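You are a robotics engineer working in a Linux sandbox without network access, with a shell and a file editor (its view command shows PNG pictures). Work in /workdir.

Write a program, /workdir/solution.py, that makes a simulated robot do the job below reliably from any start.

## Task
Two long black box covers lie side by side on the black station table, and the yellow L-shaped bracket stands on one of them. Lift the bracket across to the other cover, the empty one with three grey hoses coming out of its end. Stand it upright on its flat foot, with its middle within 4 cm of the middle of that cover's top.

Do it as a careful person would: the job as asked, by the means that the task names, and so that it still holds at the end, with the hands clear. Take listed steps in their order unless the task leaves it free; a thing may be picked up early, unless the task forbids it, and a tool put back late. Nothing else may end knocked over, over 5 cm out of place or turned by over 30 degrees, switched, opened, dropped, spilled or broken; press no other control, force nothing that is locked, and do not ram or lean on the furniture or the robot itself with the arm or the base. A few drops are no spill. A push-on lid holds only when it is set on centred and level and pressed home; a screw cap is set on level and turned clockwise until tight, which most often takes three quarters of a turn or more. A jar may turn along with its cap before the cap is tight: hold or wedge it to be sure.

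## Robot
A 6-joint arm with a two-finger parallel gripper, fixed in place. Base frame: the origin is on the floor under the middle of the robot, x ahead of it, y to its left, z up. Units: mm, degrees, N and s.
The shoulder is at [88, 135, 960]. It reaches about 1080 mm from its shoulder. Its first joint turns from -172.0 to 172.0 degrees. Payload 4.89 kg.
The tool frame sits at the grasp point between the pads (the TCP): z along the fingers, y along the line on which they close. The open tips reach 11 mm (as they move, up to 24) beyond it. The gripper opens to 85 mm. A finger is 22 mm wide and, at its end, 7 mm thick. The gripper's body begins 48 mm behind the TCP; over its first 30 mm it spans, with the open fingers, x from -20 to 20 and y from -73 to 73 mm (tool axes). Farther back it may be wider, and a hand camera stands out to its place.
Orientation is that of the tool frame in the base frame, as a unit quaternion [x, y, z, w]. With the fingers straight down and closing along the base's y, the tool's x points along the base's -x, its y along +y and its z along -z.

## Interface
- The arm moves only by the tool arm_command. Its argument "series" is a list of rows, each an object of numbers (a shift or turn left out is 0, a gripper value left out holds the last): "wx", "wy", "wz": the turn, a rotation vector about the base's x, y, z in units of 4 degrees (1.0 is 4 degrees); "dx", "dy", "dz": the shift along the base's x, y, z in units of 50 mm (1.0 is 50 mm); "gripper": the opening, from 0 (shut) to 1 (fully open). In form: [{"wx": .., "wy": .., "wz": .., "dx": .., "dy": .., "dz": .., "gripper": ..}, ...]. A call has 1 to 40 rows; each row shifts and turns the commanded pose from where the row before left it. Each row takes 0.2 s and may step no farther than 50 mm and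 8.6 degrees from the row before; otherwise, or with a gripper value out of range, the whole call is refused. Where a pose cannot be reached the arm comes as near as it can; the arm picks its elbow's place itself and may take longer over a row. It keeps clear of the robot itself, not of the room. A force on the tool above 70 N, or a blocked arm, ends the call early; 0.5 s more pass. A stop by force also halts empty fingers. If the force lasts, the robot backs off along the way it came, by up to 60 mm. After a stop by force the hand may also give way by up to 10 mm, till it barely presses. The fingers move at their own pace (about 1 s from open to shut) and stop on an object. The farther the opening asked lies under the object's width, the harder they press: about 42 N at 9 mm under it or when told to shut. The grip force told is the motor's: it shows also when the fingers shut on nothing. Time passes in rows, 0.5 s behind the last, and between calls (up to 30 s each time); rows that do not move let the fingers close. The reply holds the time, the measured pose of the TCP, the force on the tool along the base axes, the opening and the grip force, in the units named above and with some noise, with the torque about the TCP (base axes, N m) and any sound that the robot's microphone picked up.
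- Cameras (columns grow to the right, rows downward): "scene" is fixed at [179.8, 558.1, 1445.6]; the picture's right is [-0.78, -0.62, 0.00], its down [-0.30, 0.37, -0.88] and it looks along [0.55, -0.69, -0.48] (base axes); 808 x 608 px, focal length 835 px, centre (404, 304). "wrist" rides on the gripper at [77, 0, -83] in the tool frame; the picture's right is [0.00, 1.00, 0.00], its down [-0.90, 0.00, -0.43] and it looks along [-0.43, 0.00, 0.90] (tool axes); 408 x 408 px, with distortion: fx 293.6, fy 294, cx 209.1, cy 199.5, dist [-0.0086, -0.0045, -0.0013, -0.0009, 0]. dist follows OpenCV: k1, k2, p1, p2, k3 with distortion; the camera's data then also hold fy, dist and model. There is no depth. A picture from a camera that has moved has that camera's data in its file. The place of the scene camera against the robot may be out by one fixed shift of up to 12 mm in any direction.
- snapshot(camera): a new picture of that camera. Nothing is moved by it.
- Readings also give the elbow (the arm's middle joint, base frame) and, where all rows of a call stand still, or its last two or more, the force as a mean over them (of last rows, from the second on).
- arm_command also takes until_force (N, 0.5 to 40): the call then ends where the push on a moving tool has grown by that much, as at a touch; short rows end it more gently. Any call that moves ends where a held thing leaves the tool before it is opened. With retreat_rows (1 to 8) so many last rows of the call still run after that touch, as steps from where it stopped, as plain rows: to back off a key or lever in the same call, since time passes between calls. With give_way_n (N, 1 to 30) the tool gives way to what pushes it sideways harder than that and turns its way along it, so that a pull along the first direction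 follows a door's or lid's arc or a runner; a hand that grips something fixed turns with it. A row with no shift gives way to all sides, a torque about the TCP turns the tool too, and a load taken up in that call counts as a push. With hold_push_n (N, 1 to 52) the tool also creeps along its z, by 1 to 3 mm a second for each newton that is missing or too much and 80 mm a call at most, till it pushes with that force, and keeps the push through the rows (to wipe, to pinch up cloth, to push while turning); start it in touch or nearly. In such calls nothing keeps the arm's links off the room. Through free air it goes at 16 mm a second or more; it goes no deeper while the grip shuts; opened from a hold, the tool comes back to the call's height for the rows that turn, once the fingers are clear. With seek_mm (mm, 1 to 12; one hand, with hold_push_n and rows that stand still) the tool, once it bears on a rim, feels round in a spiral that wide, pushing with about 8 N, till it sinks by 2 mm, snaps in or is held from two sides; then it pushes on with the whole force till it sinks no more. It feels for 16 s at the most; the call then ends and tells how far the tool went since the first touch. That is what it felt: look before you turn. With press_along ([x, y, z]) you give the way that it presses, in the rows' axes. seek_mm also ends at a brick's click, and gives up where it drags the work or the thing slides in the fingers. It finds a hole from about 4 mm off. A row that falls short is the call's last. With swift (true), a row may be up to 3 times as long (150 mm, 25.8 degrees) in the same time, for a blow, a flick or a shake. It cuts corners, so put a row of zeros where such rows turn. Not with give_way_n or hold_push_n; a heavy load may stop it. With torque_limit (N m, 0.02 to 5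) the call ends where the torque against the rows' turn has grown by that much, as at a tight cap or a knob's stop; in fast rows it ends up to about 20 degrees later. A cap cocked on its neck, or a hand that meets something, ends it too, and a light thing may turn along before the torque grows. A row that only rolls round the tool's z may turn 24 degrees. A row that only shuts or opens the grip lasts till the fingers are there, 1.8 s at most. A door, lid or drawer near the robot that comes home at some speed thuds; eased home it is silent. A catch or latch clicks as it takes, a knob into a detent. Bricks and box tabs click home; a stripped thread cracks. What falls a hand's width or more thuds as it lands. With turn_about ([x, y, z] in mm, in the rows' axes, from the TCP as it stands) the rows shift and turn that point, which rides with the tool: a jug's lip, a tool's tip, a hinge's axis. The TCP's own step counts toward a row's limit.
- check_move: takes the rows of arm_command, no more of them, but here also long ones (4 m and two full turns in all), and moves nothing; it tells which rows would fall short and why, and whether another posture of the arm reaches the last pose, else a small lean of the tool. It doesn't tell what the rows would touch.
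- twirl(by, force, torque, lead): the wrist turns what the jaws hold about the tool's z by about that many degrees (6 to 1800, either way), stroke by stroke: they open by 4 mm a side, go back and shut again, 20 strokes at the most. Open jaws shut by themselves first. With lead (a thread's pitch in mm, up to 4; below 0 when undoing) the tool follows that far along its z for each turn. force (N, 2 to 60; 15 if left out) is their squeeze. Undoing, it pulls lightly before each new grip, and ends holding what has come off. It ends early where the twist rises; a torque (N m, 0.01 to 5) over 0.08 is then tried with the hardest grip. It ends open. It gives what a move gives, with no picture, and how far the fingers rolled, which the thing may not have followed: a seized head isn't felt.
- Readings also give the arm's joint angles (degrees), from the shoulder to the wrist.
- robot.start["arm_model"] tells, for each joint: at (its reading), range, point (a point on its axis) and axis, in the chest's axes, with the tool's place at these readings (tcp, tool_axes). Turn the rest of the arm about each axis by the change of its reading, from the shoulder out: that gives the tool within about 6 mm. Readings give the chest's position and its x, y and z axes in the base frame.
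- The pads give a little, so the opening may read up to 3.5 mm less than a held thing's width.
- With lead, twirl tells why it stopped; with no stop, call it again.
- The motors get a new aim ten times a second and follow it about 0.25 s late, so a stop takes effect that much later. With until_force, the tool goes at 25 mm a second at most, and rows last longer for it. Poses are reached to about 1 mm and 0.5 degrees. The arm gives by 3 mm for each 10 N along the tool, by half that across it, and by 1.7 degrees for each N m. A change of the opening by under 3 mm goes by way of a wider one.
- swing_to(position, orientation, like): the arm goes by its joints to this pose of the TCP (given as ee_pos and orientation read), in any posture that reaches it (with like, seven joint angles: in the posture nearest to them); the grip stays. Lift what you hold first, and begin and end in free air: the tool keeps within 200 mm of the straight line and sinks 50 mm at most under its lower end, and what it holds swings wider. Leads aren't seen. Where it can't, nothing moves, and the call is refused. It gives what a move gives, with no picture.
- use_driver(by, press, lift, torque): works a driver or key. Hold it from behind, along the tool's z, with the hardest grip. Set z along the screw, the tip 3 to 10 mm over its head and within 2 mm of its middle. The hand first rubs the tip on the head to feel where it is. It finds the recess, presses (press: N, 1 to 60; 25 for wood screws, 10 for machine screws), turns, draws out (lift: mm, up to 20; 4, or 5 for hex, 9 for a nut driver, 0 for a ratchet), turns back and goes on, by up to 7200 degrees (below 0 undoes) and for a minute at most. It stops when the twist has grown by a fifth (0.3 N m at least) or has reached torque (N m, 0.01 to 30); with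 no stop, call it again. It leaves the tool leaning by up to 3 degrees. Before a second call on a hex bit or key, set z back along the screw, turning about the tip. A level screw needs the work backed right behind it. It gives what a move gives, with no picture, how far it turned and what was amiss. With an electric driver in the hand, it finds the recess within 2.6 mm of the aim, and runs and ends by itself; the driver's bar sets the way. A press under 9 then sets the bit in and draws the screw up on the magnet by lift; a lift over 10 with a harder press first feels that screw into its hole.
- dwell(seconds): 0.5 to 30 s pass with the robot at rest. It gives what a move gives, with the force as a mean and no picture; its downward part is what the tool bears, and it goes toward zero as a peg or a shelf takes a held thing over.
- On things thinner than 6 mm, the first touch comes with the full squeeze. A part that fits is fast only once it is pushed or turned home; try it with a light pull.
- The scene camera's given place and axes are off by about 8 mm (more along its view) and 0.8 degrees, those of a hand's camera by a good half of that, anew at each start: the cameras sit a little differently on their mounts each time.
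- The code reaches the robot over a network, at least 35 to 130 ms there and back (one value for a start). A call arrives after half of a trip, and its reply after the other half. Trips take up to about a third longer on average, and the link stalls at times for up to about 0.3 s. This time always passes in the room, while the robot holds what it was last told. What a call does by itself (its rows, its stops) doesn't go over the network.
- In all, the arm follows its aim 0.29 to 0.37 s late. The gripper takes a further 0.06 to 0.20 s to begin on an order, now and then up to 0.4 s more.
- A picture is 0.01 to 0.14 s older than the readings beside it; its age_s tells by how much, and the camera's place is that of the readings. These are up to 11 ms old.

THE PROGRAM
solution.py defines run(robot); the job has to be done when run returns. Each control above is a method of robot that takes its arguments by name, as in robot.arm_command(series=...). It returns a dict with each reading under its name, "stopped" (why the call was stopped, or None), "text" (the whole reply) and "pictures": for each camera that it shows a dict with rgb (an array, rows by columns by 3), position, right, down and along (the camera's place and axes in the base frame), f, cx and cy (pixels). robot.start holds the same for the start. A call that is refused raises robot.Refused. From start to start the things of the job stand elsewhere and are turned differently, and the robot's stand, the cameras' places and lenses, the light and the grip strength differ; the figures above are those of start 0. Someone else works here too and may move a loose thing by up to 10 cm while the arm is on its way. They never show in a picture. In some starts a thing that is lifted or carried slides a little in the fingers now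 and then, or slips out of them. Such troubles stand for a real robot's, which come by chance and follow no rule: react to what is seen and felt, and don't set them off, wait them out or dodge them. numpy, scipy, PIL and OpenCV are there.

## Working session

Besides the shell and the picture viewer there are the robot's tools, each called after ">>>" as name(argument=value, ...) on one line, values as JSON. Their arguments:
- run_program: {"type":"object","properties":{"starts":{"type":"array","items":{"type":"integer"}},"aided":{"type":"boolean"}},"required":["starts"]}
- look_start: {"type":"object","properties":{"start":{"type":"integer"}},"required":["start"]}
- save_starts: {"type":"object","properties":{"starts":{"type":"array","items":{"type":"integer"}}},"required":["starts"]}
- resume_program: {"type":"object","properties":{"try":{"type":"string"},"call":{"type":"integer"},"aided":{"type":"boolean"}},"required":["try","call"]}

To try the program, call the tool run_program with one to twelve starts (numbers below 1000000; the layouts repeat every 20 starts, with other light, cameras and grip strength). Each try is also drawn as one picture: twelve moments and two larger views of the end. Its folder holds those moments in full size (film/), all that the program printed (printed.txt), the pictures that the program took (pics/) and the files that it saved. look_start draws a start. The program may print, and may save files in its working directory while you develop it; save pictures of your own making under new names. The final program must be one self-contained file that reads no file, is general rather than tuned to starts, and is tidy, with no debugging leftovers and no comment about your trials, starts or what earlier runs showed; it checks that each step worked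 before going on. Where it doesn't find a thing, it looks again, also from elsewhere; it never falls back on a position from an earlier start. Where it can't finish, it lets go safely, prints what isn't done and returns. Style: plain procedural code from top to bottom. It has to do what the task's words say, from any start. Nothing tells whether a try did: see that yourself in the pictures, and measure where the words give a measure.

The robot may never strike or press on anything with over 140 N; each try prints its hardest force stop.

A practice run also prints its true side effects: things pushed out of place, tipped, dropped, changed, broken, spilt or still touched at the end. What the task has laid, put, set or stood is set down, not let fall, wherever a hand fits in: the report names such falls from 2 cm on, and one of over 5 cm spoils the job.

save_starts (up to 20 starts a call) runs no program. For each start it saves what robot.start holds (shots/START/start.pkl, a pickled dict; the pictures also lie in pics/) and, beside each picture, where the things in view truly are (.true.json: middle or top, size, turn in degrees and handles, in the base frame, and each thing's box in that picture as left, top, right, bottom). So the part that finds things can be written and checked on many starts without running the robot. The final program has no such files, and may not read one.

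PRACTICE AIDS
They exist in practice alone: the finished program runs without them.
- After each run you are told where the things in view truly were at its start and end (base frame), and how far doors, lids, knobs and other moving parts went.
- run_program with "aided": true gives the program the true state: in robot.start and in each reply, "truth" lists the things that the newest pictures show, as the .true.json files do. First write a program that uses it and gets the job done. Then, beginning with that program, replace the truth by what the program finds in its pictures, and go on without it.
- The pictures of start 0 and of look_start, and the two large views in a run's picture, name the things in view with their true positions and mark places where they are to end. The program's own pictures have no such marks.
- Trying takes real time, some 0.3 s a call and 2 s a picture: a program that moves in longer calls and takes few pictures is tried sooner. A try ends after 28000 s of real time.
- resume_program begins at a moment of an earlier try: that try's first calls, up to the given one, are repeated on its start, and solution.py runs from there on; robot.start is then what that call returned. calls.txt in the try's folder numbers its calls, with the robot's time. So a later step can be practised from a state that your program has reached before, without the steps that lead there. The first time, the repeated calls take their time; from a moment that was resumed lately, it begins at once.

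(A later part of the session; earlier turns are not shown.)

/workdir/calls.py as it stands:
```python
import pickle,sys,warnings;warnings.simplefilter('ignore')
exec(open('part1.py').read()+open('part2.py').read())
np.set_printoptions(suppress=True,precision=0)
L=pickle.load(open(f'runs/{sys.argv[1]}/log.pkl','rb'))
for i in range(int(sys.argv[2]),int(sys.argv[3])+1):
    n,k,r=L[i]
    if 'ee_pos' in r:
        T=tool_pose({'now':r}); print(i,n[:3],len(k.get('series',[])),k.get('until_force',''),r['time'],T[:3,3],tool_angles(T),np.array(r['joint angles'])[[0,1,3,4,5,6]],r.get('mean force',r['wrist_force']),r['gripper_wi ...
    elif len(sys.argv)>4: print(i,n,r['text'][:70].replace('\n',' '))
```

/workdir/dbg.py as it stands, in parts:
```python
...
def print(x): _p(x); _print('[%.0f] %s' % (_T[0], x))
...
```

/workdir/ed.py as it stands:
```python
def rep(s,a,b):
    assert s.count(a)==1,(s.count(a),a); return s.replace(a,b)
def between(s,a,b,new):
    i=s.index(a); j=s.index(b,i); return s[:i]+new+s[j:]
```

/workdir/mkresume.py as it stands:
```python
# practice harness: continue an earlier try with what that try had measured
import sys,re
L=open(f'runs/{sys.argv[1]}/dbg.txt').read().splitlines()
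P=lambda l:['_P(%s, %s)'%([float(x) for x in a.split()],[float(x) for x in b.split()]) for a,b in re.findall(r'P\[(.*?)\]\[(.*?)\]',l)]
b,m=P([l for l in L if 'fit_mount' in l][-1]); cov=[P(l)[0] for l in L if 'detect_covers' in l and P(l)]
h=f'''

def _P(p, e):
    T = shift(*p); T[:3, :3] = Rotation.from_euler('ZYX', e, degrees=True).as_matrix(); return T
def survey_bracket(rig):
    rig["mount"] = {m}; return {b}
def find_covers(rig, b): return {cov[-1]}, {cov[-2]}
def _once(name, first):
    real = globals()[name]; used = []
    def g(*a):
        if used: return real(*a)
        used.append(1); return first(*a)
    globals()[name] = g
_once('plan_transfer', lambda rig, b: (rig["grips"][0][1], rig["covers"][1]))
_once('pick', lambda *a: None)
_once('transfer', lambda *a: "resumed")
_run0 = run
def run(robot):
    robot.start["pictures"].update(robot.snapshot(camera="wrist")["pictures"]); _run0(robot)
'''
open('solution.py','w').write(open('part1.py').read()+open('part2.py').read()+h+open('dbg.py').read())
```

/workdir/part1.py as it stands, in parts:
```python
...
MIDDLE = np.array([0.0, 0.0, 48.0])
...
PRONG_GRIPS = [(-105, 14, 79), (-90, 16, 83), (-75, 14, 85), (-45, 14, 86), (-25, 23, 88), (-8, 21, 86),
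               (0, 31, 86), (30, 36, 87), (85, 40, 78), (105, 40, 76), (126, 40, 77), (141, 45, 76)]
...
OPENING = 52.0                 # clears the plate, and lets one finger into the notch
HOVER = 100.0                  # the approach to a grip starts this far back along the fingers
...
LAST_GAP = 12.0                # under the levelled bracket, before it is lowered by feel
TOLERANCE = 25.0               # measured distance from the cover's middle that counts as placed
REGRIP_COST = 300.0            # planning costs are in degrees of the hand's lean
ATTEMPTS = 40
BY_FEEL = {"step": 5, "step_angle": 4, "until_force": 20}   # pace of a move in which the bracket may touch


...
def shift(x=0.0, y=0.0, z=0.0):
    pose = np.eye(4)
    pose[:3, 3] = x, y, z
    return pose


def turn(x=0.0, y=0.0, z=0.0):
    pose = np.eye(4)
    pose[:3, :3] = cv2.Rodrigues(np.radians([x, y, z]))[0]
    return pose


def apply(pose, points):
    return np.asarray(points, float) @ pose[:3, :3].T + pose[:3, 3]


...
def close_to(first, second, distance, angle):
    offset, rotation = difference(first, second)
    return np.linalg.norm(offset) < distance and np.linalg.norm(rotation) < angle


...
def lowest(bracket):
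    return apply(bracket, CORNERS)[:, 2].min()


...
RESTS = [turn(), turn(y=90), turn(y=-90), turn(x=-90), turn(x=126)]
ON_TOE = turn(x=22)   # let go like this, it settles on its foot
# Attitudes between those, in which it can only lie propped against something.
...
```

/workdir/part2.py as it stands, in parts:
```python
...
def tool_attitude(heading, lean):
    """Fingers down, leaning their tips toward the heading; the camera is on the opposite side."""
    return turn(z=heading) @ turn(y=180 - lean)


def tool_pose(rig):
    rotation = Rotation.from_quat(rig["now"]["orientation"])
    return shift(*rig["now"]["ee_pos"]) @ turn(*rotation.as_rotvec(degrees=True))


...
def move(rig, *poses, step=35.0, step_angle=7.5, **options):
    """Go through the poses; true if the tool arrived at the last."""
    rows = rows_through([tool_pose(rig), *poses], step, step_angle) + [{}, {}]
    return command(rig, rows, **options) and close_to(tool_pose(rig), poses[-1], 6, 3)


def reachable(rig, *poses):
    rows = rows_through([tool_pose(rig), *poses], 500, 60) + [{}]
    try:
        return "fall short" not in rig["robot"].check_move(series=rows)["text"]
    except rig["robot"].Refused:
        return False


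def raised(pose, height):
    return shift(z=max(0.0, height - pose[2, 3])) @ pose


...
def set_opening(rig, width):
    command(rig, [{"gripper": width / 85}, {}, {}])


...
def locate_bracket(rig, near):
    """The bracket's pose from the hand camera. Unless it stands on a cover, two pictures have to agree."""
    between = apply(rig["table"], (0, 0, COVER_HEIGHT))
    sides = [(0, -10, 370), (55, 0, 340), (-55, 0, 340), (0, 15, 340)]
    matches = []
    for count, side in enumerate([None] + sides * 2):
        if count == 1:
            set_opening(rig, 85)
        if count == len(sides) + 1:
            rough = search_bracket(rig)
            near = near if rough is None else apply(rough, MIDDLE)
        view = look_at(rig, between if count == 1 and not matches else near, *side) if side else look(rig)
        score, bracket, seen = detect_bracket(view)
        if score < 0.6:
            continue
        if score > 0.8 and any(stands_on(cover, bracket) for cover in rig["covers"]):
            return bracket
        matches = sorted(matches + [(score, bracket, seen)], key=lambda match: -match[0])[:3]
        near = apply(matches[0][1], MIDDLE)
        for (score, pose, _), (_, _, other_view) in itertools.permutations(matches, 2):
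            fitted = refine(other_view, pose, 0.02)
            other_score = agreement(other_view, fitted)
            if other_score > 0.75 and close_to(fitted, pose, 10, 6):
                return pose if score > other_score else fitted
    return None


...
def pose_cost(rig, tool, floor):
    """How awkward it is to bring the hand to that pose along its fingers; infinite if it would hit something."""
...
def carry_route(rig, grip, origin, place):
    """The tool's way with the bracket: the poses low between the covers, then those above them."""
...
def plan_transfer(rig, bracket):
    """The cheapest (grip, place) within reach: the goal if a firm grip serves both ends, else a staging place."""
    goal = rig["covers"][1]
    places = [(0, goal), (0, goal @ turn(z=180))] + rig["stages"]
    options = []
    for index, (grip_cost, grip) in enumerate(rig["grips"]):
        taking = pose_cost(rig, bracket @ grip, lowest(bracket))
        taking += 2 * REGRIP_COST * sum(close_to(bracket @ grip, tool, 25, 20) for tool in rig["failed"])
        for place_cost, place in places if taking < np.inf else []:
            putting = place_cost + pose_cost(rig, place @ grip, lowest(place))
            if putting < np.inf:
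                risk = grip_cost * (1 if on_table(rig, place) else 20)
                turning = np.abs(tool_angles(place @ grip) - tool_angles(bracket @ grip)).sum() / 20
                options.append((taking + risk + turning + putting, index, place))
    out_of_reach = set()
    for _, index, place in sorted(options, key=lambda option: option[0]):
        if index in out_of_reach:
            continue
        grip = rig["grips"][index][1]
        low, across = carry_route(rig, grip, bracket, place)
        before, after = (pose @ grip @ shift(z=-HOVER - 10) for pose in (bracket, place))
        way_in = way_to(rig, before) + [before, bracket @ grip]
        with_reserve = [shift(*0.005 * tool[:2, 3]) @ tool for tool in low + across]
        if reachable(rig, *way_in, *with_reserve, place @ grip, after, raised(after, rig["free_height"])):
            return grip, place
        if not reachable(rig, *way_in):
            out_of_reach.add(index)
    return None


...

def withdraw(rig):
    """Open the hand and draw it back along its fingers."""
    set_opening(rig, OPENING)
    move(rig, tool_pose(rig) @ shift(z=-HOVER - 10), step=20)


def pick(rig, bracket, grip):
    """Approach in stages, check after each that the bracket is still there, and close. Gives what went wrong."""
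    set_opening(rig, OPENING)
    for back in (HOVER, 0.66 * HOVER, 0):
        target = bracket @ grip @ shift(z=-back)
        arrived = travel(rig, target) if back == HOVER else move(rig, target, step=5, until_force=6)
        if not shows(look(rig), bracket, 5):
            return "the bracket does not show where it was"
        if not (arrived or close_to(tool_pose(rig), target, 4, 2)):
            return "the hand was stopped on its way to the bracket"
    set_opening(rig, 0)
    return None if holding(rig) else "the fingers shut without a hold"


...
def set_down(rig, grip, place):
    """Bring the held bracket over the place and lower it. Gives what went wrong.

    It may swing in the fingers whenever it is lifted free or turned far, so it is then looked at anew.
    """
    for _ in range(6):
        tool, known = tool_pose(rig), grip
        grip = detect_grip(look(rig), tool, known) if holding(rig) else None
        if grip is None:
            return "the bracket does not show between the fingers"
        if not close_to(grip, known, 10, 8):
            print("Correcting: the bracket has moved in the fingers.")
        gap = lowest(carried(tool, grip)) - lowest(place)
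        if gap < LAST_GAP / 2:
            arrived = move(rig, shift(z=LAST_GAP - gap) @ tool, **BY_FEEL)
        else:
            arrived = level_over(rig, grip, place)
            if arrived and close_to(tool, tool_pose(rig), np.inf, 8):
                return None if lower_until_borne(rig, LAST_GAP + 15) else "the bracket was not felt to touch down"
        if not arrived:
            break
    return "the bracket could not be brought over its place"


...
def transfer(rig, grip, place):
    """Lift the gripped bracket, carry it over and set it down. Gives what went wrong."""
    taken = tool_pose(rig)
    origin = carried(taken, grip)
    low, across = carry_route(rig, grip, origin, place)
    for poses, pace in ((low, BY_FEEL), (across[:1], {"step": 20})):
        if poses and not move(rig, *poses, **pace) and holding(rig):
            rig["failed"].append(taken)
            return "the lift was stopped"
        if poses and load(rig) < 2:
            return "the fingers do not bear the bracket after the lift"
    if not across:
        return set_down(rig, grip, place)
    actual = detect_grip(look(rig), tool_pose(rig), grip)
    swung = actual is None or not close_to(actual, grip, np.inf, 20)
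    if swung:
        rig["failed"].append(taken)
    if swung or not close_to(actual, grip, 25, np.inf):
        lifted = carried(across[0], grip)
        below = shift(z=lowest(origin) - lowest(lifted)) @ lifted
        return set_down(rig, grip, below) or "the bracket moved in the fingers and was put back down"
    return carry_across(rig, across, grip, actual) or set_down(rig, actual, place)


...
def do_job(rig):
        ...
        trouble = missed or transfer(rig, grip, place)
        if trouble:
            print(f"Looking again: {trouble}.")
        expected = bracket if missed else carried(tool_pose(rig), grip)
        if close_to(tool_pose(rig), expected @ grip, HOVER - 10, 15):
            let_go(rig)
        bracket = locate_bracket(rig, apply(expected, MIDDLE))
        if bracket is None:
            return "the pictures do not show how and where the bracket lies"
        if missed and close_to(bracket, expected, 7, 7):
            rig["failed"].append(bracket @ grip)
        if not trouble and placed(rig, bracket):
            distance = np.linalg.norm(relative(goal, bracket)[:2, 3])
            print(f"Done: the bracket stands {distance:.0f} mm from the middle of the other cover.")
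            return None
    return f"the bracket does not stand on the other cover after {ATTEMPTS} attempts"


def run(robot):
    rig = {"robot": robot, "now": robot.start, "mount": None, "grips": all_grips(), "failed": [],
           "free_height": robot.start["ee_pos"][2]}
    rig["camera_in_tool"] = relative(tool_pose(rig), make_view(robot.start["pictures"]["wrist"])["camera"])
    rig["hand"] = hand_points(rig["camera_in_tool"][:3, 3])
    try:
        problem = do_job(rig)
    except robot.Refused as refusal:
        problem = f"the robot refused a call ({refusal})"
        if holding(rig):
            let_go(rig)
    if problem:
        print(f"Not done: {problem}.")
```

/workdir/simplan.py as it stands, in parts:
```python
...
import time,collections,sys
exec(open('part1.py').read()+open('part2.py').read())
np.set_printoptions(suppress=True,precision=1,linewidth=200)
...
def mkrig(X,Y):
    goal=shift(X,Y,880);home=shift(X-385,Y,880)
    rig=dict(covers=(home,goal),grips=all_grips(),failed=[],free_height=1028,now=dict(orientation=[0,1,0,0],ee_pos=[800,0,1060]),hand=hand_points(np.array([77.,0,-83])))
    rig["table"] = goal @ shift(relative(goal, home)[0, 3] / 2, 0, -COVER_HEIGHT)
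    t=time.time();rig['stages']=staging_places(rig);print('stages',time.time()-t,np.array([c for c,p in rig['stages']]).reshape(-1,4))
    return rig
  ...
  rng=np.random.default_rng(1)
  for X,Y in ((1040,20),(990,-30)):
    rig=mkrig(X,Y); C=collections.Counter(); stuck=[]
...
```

```bash
cd /workdir; grep "detect_bracket\|locate" runs/022_start3009/dbg.txt | sed -n 4,22p | cut -c1-120; python calls.py 022_start3009 1189 1203 v; cat > t18.py <<'EOF'
exec(open('simplan.py').read().split("if __name__")[0])
def _P(p, e):
    T = shift(*p); T[:3, :3] = Rotation.from_euler('ZYX', e, degrees=True).as_matrix(); return T
rig=mkrig(1041,-31)
for B in (_P([849.3,12.6,783.3],[.5,-.9,125.1]),_P([848.8,7.8,783.1],[.4,-.9,125.1]),_P([846.4,5.9,789.4],[.3,-.7,126.1]),_P([846.5,7.8,789.3],[.2,-.5,126.2])):
    B=shift(z=1.3)@B
    for x in (31,-31):
      for a,y,z in PRONG_GRIPS[8:]:
        for flip in (0,180):
            g=shift(x,y,z)@tool_attitude(-90,a)@turn(z=flip); T=B@g
            print((x,a,flip),'%.0f/%.1f'%(pose_cost(rig,T,lowest(B)),apply(T,rig['hand'])[:,2].min()-lowest(B)),end='  ')
      print()
    print()
for r in (22,35,45):
  for yaw in (0,180):
    c=turn(z=yaw)@turn(x=r)@shift(*-MIDDLE); B=rig['table']@shift(z=-lowest(c))@c
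    print(r,yaw,[((a,flip),round(min(999,pose_cost(rig,B@shift(31,y,z)@tool_attitude(-90,a)@turn(z=flip),lowest(B))))) for a,y,z in PRONG_GRIPS[8:10] for flip in (0,180)])
EOF
python t18.py
```

```text
  [102.0] detect_bracket -> (0.00, None, .)
  [112.0] detect_bracket -> (0.99, P[849.3  12.6 783.3][  0.5  -0.9 125.1], .)
  [117.7] detect_bracket -> (0.99, P[848.6  13.1 786.8][  0.7  -0.6 125.8], .)
  [117.7] locate_bracket -> P[849.3  12.6 783.3][  0.5  -0.9 125.1]
  [171.7] detect_bracket -> (0.75, P[847.2  -7.2 781.1][-178.2   -0.3 -119.9], .)
  [181.5] detect_bracket -> (0.98, P[847.4 -12.5 786.1][  1.7  -0.5 125.2], .)
  [187.5] detect_bracket -> (0.98, P[847.9 -12.2 787. ][  1.5  -0.8 125.5], .)
  [187.5] locate_bracket -> P[847.4 -12.5 786.1][  1.7  -0.5 125.2]
  [223.9] detect_bracket -> (0.72, P[894.1 -21.5 762.3][-84.3 -70.9  85.1], .)
  [234.7] detect_bracket -> (0.72, P[870.1  18.1 718.2][-179.5  -16.2 -143.3], .)
  [242.1] detect_bracket -> (0.98, P[848.4   4.5 787.1][  0.7  -0.8 125.5], .)
  [249.8] detect_bracket -> (0.89, P[848.2 -13.1 691.8][ 0.5  4.5 21.5], .)
  [249.8] locate_bracket -> P[894.3 -25.4 771.3][-90.3 -74.7  91.4]
  [265.7] detect_bracket -> (0.94, P[848.    3.6 788.2][  0.8  -0.5 126. ], .)
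  [273.8] detect_bracket -> (0.99, P[848.    4.9 785.3][  0.9  -0.4 125. ], .)
  [273.8] locate_bracket -> P[848.    4.9 785.3][  0.9  -0.4 125. ]
  [326.1] detect_bracket -> (0.74, P[846.4 -10.  683.9][-1.8 12.9 28. ], .)
  [336.2] detect_bracket -> (0.99, P[853.6  -7.6 785.8][ -0.1  -0.5 125.2], .)
  [342.3] detect_bracket -> (0.99, P[854.2  -7.4 786. ][ -0.2  -0.3 126.1], .)
1189 snapshot taken
1190 arm 16 6 1964.6 [878. -79. 776.] [ 90. -41.  -0.] [ -25.   65.   47.   91.   53. -122.] [0.11, 0.13, 0.11] 52.4  
1191 snapshot taken
1192 arm 3  1966.4 [878. -79. 776.] [ 90. -41.  -0.] [ -25.   65.   47.   91.   53. -123.] [0.03, -0.06, 0.09] 39.0  
1193 arm 40 20 1975.1 [830. -58. 878.] [-19.  22.  -0.] [-15.  60.  35.  73.  88.   4.] [-0.5, 0.6, -5.3] 39.0  
1194 arm 24 20 1979.4 [823. -57. 877.] [-75.  54.  -1.] [-26.  64.  35.  57.  53.  34.] [-0.5, 1.5, -0.2] 0.0 stopped in row 19: the held thing left t 
1195 dwe 0  1980.6 [824. -56. 878.] [-75.  54.  -1.] [-26.  64.  35.  56.  53.  34.] [0.01, 0.04, 0.19] 0.0  
1196 arm 3  1982.7 [824. -56. 878.] [-75.  54.  -1.] [-26.  64.  35.  56.  53.  34.] [0.06, 0.09, -0.06] 51.6  
1197 arm 8  1984.1 [ 838. -108.  916.] [-75.  54.  -0.] [-28.  77.   2.  36.  54.  32.] [0.5, -0.2, 0.2] 51.6  
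1198 snapshot taken
1199 arm 3  1988.1 [ 838. -107.  916.] [-75.  54.  -0.] [-28.  77.   2.  35.  54.  32.] [-0.13, 0.09, -0.01] 85.2  
1200 check_move would fall short: row 1, 5, 6 (row 1: joint 3 at its end (1 is at the 
1201 check_move would fall short: row 1 (row 1: joint 3 at its end (1 is at the should
1202 check_move would fall short: row 1 (row 1: joint 3 at its end (1 is at the should
1203 check_move would fall short: row 1 (row 1: joint 3 at its end (1 is at the should
stages 0.6809380054473877 [[ 602.9  300.   603.1  300. ]
 [ 998.9  696.1  999.2  696. ]
 [ 998.9  695.8  998.9  696.1]
 [1778.  1434.9 1598.8 1434.9]
 [2235.  3137.8 3140.8    inf]
 [1224.9 1227.9 1225.1 1227.9]]
(31, 85, 0) 244/4.3  (31, 85, 180) 752/4.3  (31, 105, 0) 23/4.9  (31, 105, 180) 23/4.9  (31, 126, 0) 4/6.6  (31, 126, 180) 4/6.6  (31, 141, 0) 19/9.3  (31, 141, 180) 19/9.3  
(-31, 85, 0) 43/3.3  (-31, 85, 180) 849/3.3  (-31, 105, 0) 23/3.9  (-31, 105, 180) 23/3.9  (-31, 126, 0) 4/5.6  (-31, 126, 180) 4/5.6  (-31, 141, 0) 19/8.3  (-31, 141, 180) 19/8.3  

(31, 85, 0) 489/4.3  (31, 85, 180) 772/4.3  (31, 105, 0) 23/4.9  (31, 105, 180) 23/4.9  (31, 126, 0) 4/6.6  (31, 126, 180) 4/6.6  (31, 141, 0) 19/9.3  (31, 141, 180) 19/9.3  
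(-31, 85, 0) 43/3.3  (-31, 85, 180) 869/3.3  (-31, 105, 0) 23/3.9  (-31, 105, 180) 23/3.9  (-31, 126, 0) 4/5.6  (-31, 126, 180) 4/5.6  (-31, 141, 0) 19/8.3  (-31, 141, 180) 19/8.3  

(31, 85, 0) 253/2.4  (31, 85, 180) 929/2.4  (31, 105, 0) 24/2.9  (31, 105, 180) 24/2.9  (31, 126, 0) 4/4.8  (31, 126, 180) 4/4.8  (31, 141, 0) 18/7.4  (31, 141, 180) 18/7.4  
(-31, 85, 0) 44/1.7  (-31, 85, 180) 962/1.7  (-31, 105, 0) 24/2.2  (-31, 105, 180) 24/2.2  (-31, 126, 0) 4/4.1  (-31, 126, 180) 4/4.1  (-31, 141, 0) 18/6.6  (-31, 141, 180) 18/6.6  

(31, 85, 0) 254/2.1  (31, 85, 180) 740/2.1  (31, 105, 0) 24/2.6  (31, 105, 180) 24/2.6  (31, 126, 0) 3/4.5  (31, 126, 180) 4/4.5  (31, 141, 0) 18/7.0  (31, 141, 180) 18/7.0  
(-31, 85, 0) 44/1.6  (-31, 85, 180) 762/1.6  (-31, 105, 0) 24/2.1  (-31, 105, 180) 24/2.1  (-31, 126, 0) 3/3.9  (-31, 126, 180) 4/3.9  (-31, 141, 0) 18/6.5  (-31, 141, 180) 18/6.5  

22 0 [((85, 0), 999), ((85, 180), 999), ((105, 0), 999), ((105, 180), 999)]
22 180 [((85, 0), 66), ((85, 180), 66), ((105, 0), 999), ((105, 180), 999)]
35 0 [((85, 0), 999), ((85, 180), 53), ((105, 0), 999), ((105, 180), 999)]
35 180 [((85, 0), 53), ((85, 180), 53), ((105, 0), 999), ((105, 180), 999)]
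45 0 [((85, 0), 43), ((85, 180), 43), ((105, 0), 999), ((105, 180), 63)]
45 180 [((85, 0), 43), ((85, 180), 43), ((105, 0), 63), ((105, 180), 63)]
```

```bash
cd /workdir && python - <<'EOF'
from ed import *
s=open('part1.py').read()
s=rep(s,'ON_TOE = turn(x=22)','ON_TOE = turn(x=45)')
s=rep(s,'''REGRIP_COST = 300.0            # planning costs are in degrees of the hand's lean
''','''REGRIP_COST = 300.0            # planning costs are in degrees of the hand's lean
FAILURE_COST = 600.0           # of a grip that has failed before
REPEAT_COST = 100.0            # of a grip taken on the table before, so that regrips do not go round in circles
''')
open('part1.py','w').write(s)
s=open('part2.py').read()
s=rep(s,'''        if score < 0.6:
            continue
''','''        if score < 0.6 or lowest(bracket) < rig["table"][2, 3] - 15:
            continue
''')
s=rep(s,'''    places = [(0, goal), (0, goal @ turn(z=180))] + rig["stages"]
''','''    places = [(0, goal), (0, goal @ turn(z=180))]
    places += [(cost, place) for cost, place in rig["stages"] if not close_to(place, bracket, 15, 8)]
''')
s=rep(s,'''        taking += 2 * REGRIP_COST * sum(close_to(bracket @ grip, tool, 25, 20) for tool in rig["failed"])
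''','''        taking += sum(cost for cost, tool in rig["tried"] if close_to(bracket @ grip, tool, 25, 20))
''')
s=s.replace('rig["failed"].append(taken)','rig["tried"].append((FAILURE_COST, taken))')
s=rep(s,'rig["failed"].append(bracket @ grip)','rig["tried"].append((FAILURE_COST, bracket @ grip))')
s=rep(s,'"failed": []','"tried": []')
s=rep(s,'''    low, across = carry_route(rig, grip, origin, place)
    for poses, pace''','''    low, across = carry_route(rig, grip, origin, place)
    if low:
        rig["tried"].append((REPEAT_COST, taken))
    for poses, pace''')
s=between(s,'def withdraw(rig):','def pick(','''def withdraw(rig):
    """Open the hand and draw it back along its fingers; if that stretches the arm out, also up and inward."""
    set_opening(rig, OPENING)
    move(rig, tool_pose(rig) @ shift(z=-HOVER - 10), step=20)
    up = raised(tool_pose(rig), rig["free_height"])
    if not reachable(rig, up):
        move(rig, shift(*-0.1 * up[:2, 3]) @ up, step=6, until_force=8)


''')
s=rep(s,'''    for _ in range(6):
        tool, known''','''    lifts = 0
    for _ in range(6):
        tool, known''')
s=rep(s,'''            arrived = move(rig, shift(z=LAST_GAP - gap) @ tool, **BY_FEEL)
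''','''            lifts += 1
            arrived = lifts <= 2 and move(rig, shift(z=LAST_GAP - gap) @ tool, **BY_FEEL)
''')
s=rep(s,'"the pictures do not show how and where the bracket lies"','"the bracket cannot be made out on the table or on the covers"')
assert '"failed"' not in s
open('part2.py','w').write(s)
s=open('simplan.py').read().replace('failed=[]','tried=[]').replace('((1040,20),(990,-30))','((1040,20),(1040,-30),(990,-30))')
open('simplan.py','w').write(s)
EOF
timeout 570 python simplan.py 60 > sp.txt; grep -v "home\|goal [UEBT]" sp.txt; grep "home\|goal [UEBT]" sp.txt | grep "STUCK\|LOOP"
```

```text
stages 0.6385762691497803 [[ 603.1  300.   603.   300. ]
 [ 999.   695.9  998.9  695.9]
 [ 999.   695.9  998.9  695.9]
 [1777.8 1434.8 1777.9 1434.8]
 [2234.9 3137.7 2234.8    inf]
 [1248.  1845.1 1248.  1845. ]]
6 B -f> B -f> E -p> E -p> U -p25> goal
1 B -f^> E -p> E -p> U -p25> goal
1 B -r> B -f> B -f> E -p> E -p> U -p25> goal
1 B -r> B -f> E -p> E -p> U -p25> goal
1 B -r> U -p> U -p25> goal
1 B -r^> B -f> B -f> E -p> E -p> U -p25> goal
1 E -e> E -p> E -p60> goal
2 E -e> E -p> U -p25> goal
1 E -f> E -p> E -p60> goal
6 E -f> E -p> U -p25> goal
2 E -p60> goal
6 E -p> E -p60> goal
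7 E -p> E -p> U -p25> goal
1 E -p> U -p25> goal
7 T -r> T -r> U -p> U -p25> goal
3 T -r> U -p> U -p25> goal
1 T -r^> T -r> U -p> U -p25> goal
1 T -r^> U -p> U -p25> goal
2 T STUCK
5 U -p25> goal
3 U -p> U -p25> goal
1 U -r> U -p25> goal
[('T', 189, 8, 115), ('T', 264, 11, 96)]
stages 0.6208138465881348 [[ 602.9  300.   603.1  300. ]
 [ 998.9  696.1  999.2  696. ]
 [ 998.9  695.8  998.9  696.1]
 [1778.  1434.9 1598.8 1434.9]
 [2234.7 3137.6 2235.1    inf]
 [1248.  1845.  1248.  1845. ]]
3 B -f> B -f> B -f> E -p> E -p60> goal
2 B -f> B -f> E -p> E -p60> goal
1 B -f^> E -p> E -p> E -p60> goal
1 B -r> B -f> B -f> E -p> E -p60> goal
4 B -r> B -f> E -p> E -p60> goal
1 E -e> E -p60> goal
4 E -f> E -p60> goal
4 E -f> E -p> E -p60> goal
1 E -p45> goal
8 E -p> E -p60> goal
7 E -p> E -p> E -p60> goal
8 T -r> T -r> U -p> U -p25> goal
6 T -r> U -p> U -p25> goal
4 U -p25> goal
4 U -p> U -p25> goal
2 U -r> U -p25> goal
[]
stages 0.6140928268432617 [[ 602.9  300.   603.1  300. ]
 [ 998.9  696.1  999.2  696. ]
 [ 998.9  695.8  998.9  696.1]
 [1778.  1434.9 1598.8 1434.9]
 [2234.7 3137.5 2235.1    inf]
 [1248.  1845.  1248.  1845. ]]
9 B -f> B -f> E -p> E -p45> goal
1 B -f> E -p> E -p60> goal
1 B -r> B -f> E -p> E -p45> goal
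1 B -r^> U -p> U -p15> goal
2 E -f> E -p45> goal
5 E -f> E -p60> goal
2 E -p45> goal
8 E -p60> goal
7 E -p> E -p45> goal
5 E -p> E -p60> goal
1 E STUCK
7 T -r> T -r> U -p> U -p15> goal
2 T -r> U -p> U -p15> goal
2 T -r^> U -p> U -p15> goal
1 T STUCK
2 U -p25> goal
3 U -p> U -p15> goal
1 U -r> U -p15> goal
[('E', 280, 144, 0), ('T', 274, 7, 102)]
1 goal B STUCK
8 goal T STUCK
1 goal B STUCK
8 goal T STUCK
8 goal T STUCK
```

```bash
cd /workdir && python mkresume2.py 020_start3009
```

```text
0.9571492533471686 mid[657.6 121.4 926.7][143.8  -0.    0. ] low 878.7 [ 2.2  0.3 -9. ]
[1041.6  -31.6  878.7] [655.6 -33.6 878.7]
```

>>> resume_program(try="020_start3009", call=60)

```text
start 3009: the program ran to its end; ended at 430 s after 265 calls; force stops 0; side effects: none; picture: runs/023_start3009/film.png
truly, at the start (base frame, mm): yellow bracket middle [657.0, 122.0, 928.0], turned 143.0 degrees; right black cover top [1040.0, -30.0, 880.0], turned 0.0 degrees
truly, at the end (base frame, mm): yellow bracket middle [1043.0, -32.0, 928.0], turned 0.0 degrees; right black cover top [1040.0, -30.0, 880.0], turned 0.0 degrees; top chuck jaw middle [930.0, 151.0, 849.0], slid to 0.0 (shut 0.0, open 12.0); left chuck jaw middle [904.0, 151.0, 804.0], slid to 0.0 (shut 0.0, open 12.0); right chuck jaw middle [957.0, 151.0, 804.0], slid to 0.0 (shut 0.0, open 12.0)
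truly, parts that move: top chuck jaw slides from 0 (shut) to 12 (open) mm: 0 at the start, 0 to 0 on the way, 0 at the end; left chuck jaw slides from 0 (shut) to 12 (open) mm: 0 at the start, 0 to 0 on the way, 0 at the end; right chuck jaw slides from 0 (shut) to 12 (open) mm: 0 at the start, 0 to 0 on the way, 0 at the end
[0] Looking again: resumed.
[103] Correcting: the bracket has moved in the fingers.
[107] Looking again: the bracket could not be brought over its place.
[270] Looking again: the fingers do not bear the bracket after the lift.
[318] Looking again: the fingers do not bear the bracket after the lift.
[361] Looking again: the fingers do not bear the bracket after the lift.
[430] Done: the bracket stands 2 mm from the middle of the other cover.
```

```bash
cd /workdir && cat part1.py part2.py > solution.py; cut -c1-190 runs/023_start3009/dbg.txt | grep -v "shows -> True\|detect_bracket\|pick -> None\|transfer -> the\|set_down -> the\|Correcting" | sed 's/the force on the tool changed by as much as was asked; the commanded pos\?//' | head -120
```

```text
  [0.0] plan_transfer -> (P[ 0. 31. 51.][180.   0. 180.], P[1041.6  -31.6  878.7][0. 0. 0.])
  [0.0] transfer -> resumed
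Looking again: resumed.
  [66.9] locate_bracket -> P[834.1  95.4 789.3][ 57.1  -0.1 126.5]
  [66.9] plan_transfer -> (P[-31.  40.  77.][-90.  54.   0.], P[848.6   7.3 788.1][  0.   0. 126.])
  [103.2] load -> 2.76
  [103.2] detect_grip -> P[-31.7  43.7  84.6][-88.8  64.6   0.9]
  [105.0] detect_grip -> P[-31.5  44.1  85.9][-88.7  69.    0.5]
  [106.8] detect_grip -> P[-31.7  44.3  87.8][-87.8  75.3   1.6]
Looking again: the bracket could not be brought over its place.
  [108.1] load -> 5.76
  [112.0] #33 arm_command stopped in row 16:  [818.4, -78.8, 776.4] w=38.7 F=[0.7, 0.6, -3.0] {}
  [113.1] load -> 2.58
  [115.6] load -> -1.48
  [132.6] locate_bracket -> P[848.2   9.8 785.9][  0.9  -0.3 125.8]
  [132.6] plan_transfer -> (P[-31.  40.  78.][  90.   85. -180.], P[848.6   2.4 777.7][ 0.  0. 45.])
  [166.5] load -> 6.39
  [166.5] detect_grip -> P[-31.8  38.9  81.3][ 83.1  84.9 173.6]
  [169.9] #60 arm_command stopped in row 7:  [816.0, -27.9, 862.2] w=39.1 F=[1.3, -0.8, -4.0] {}
  [171.1] load -> 3.64
  [173.5] load -> 0.20
  [173.5] set_down -> None
  [173.5] transfer -> None
  [174.7] load -> -0.21
  [187.8] locate_bracket -> P[850.9 -24.7 749.8][-9.8  0.  -0. ]
  [187.8] plan_transfer -> (P[ 0. 31. 51.][180.   0. 180.], P[848.6 -31.6 748.7][-90.   0.   0.])
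  [216.9] load -> 6.28
  [216.9] detect_grip -> P[ 2.2 30.5 51. ][179.7   0.  179.7]
  [220.4] #97 arm_command stopped in row 6:  [879.0, -34.0, 801.1] w=20.6 F=[-0.3, 0.1, -4.5] {}
  [221.6] load -> 5.77
  [224.0] load -> 0.39
  [224.0] set_down -> None
  [224.0] transfer -> None
  [225.1] load -> -0.20
  [238.7] locate_bracket -> P[849.1 -33.1 748.9][-90.1  -0.   -0. ]
  [238.7] plan_transfer -> (P[-3.9 31.  60.3][180.  25. 180.], P[1041.6  -31.6  878.7][0. 0. 0.])
  [265.8] load -> 6.34
  [268.5] #137 arm_command None [879.7, -27.3, 985.3] w=0.0 F=[0.6, 0.0, -0.8] {'heard': 'thud'}
  [269.7] load -> -0.05
Looking again: the fingers do not bear the bracket after the lift.
  [289.2] locate_bracket -> P[865.6  50.3 752. ][-43.2   0.    0. ]
  [289.2] plan_transfer -> (P[-31.  31.  86.][-90.   0. 180.], P[848.6 -31.6 748.7][-90.   0.   0.])
  [317.5] load -> -6.89
Looking again: the fingers do not bear the bracket after the lift.
  [318.6] load -> -7.64
  [329.9] locate_bracket -> P[848.6 -32.9 749.5][-88.7   0.1  -0.1]
  [329.9] plan_transfer -> (P[ 3.9 31.  60.3][  0.  25. 180.], P[1041.6  -31.6  878.7][180.   0.   0.])
  [357.0] load -> 6.44
  [359.8] #199 arm_command stopped in row 10: the held thing left the tool; the commanded pose is now the measured on [878.6, -34.2, 984.7] w=0.1 F=[0.7, 0.7, -0.6] {}
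  [360.9] load -> -0.00
Looking again: the fingers do not bear the bracket after the lift.
  [374.3] locate_bracket -> P[841.8 -28.8 748.7][-79.8   0.1  -0. ]
  [374.3] plan_transfer -> (P[-3.9 31.  60.3][180.  25. 180.], P[1041.6  -31.6  878.7][0. 0. 0.])
  [402.4] load -> 6.15
  [406.2] load -> 6.48
  [406.2] detect_grip -> P[-1.8 30.7 59.9][-179.9   24.7  179.5]
  [410.6] detect_grip -> P[-2.9 31.2 60.2][179.8  24.7 179.5]
  [415.4] #254 arm_command stopped in row 7:  [1039.2, -0.2, 939.7] w=21.5 F=[1.8, 0.0, -5.1] {}
  [416.5] load -> 5.08
  [418.9] load -> 0.52
  [418.9] set_down -> None
  [418.9] transfer -> None
  [420.1] load -> -0.16
  [424.2] locate_bracket -> P[1043.2  -32.1  879.9][ 0.2 -0.1 -0.2]
Done: the bracket stands 2 mm from the middle of the other cover.
```

View /workdir/runs/023_start3009/film.png

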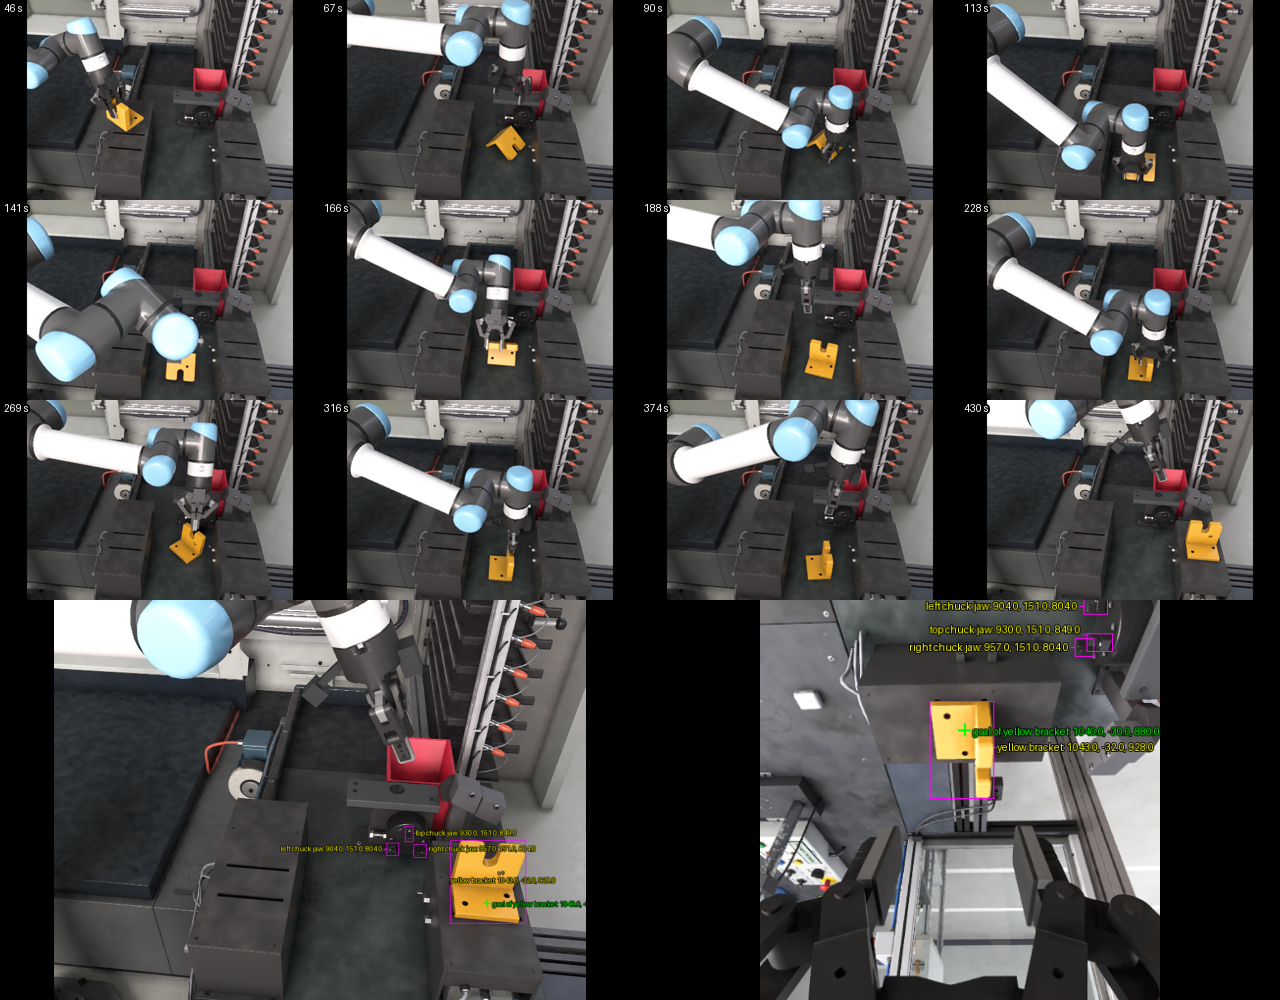

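```bash
cd /workdir && cat > tidy.py <<'EOF'
import ast,builtins,re
src=open('solution.py').read(); t=ast.parse(src)
top=set()
for n in t.body:
    if isinstance(n,ast.FunctionDef): top.add(n.name)
    elif isinstance(n,ast.Assign): top|={x.id for x in n.targets}
    elif isinstance(n,(ast.Import,ast.ImportFrom)): top|={a.asname or a.name for a in n.names}
loads={n.id for n in ast.walk(t) if isinstance(n,ast.Name) and isinstance(n.ctx,ast.Load)}
print('unused top',top-loads)
for f in [n for n in t.body if isinstance(n,ast.FunctionDef)]:
    st={n.id for n in ast.walk(f) if isinstance(n,ast.Name) and isinstance(n.ctx,ast.Store)}|{n.arg for n in ast.walk(f) if isinstance(n,ast.arg)}|{n.name for n in ast.walk(f) if isinstance(n,ast.FunctionDef) and n is not f}|{n.name for n in ast.walk(f) if isinstance(n,ast.ExceptHandler) and n.name}
    ld={n.id for n in ast.walk(f) if isinstance(n,ast.Name) and isinstance(n.ctx,ast.Load)}
    u=st-ld-{'_'}; d=ld-st-top-set(dir(builtins))
    if u or d: print(f.name,'unused',u,'undefined',d)
print('max line',max(map(len,src.splitlines())),'lines',len(src.splitlines()),re.findall(r'open\(|pickle|truth|DEBUG',src))
EOF
cat part1.py part2.py > solution.py && python tidy.py
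```

```text
unused top {'run'}
max line 118 lines 918 []
```

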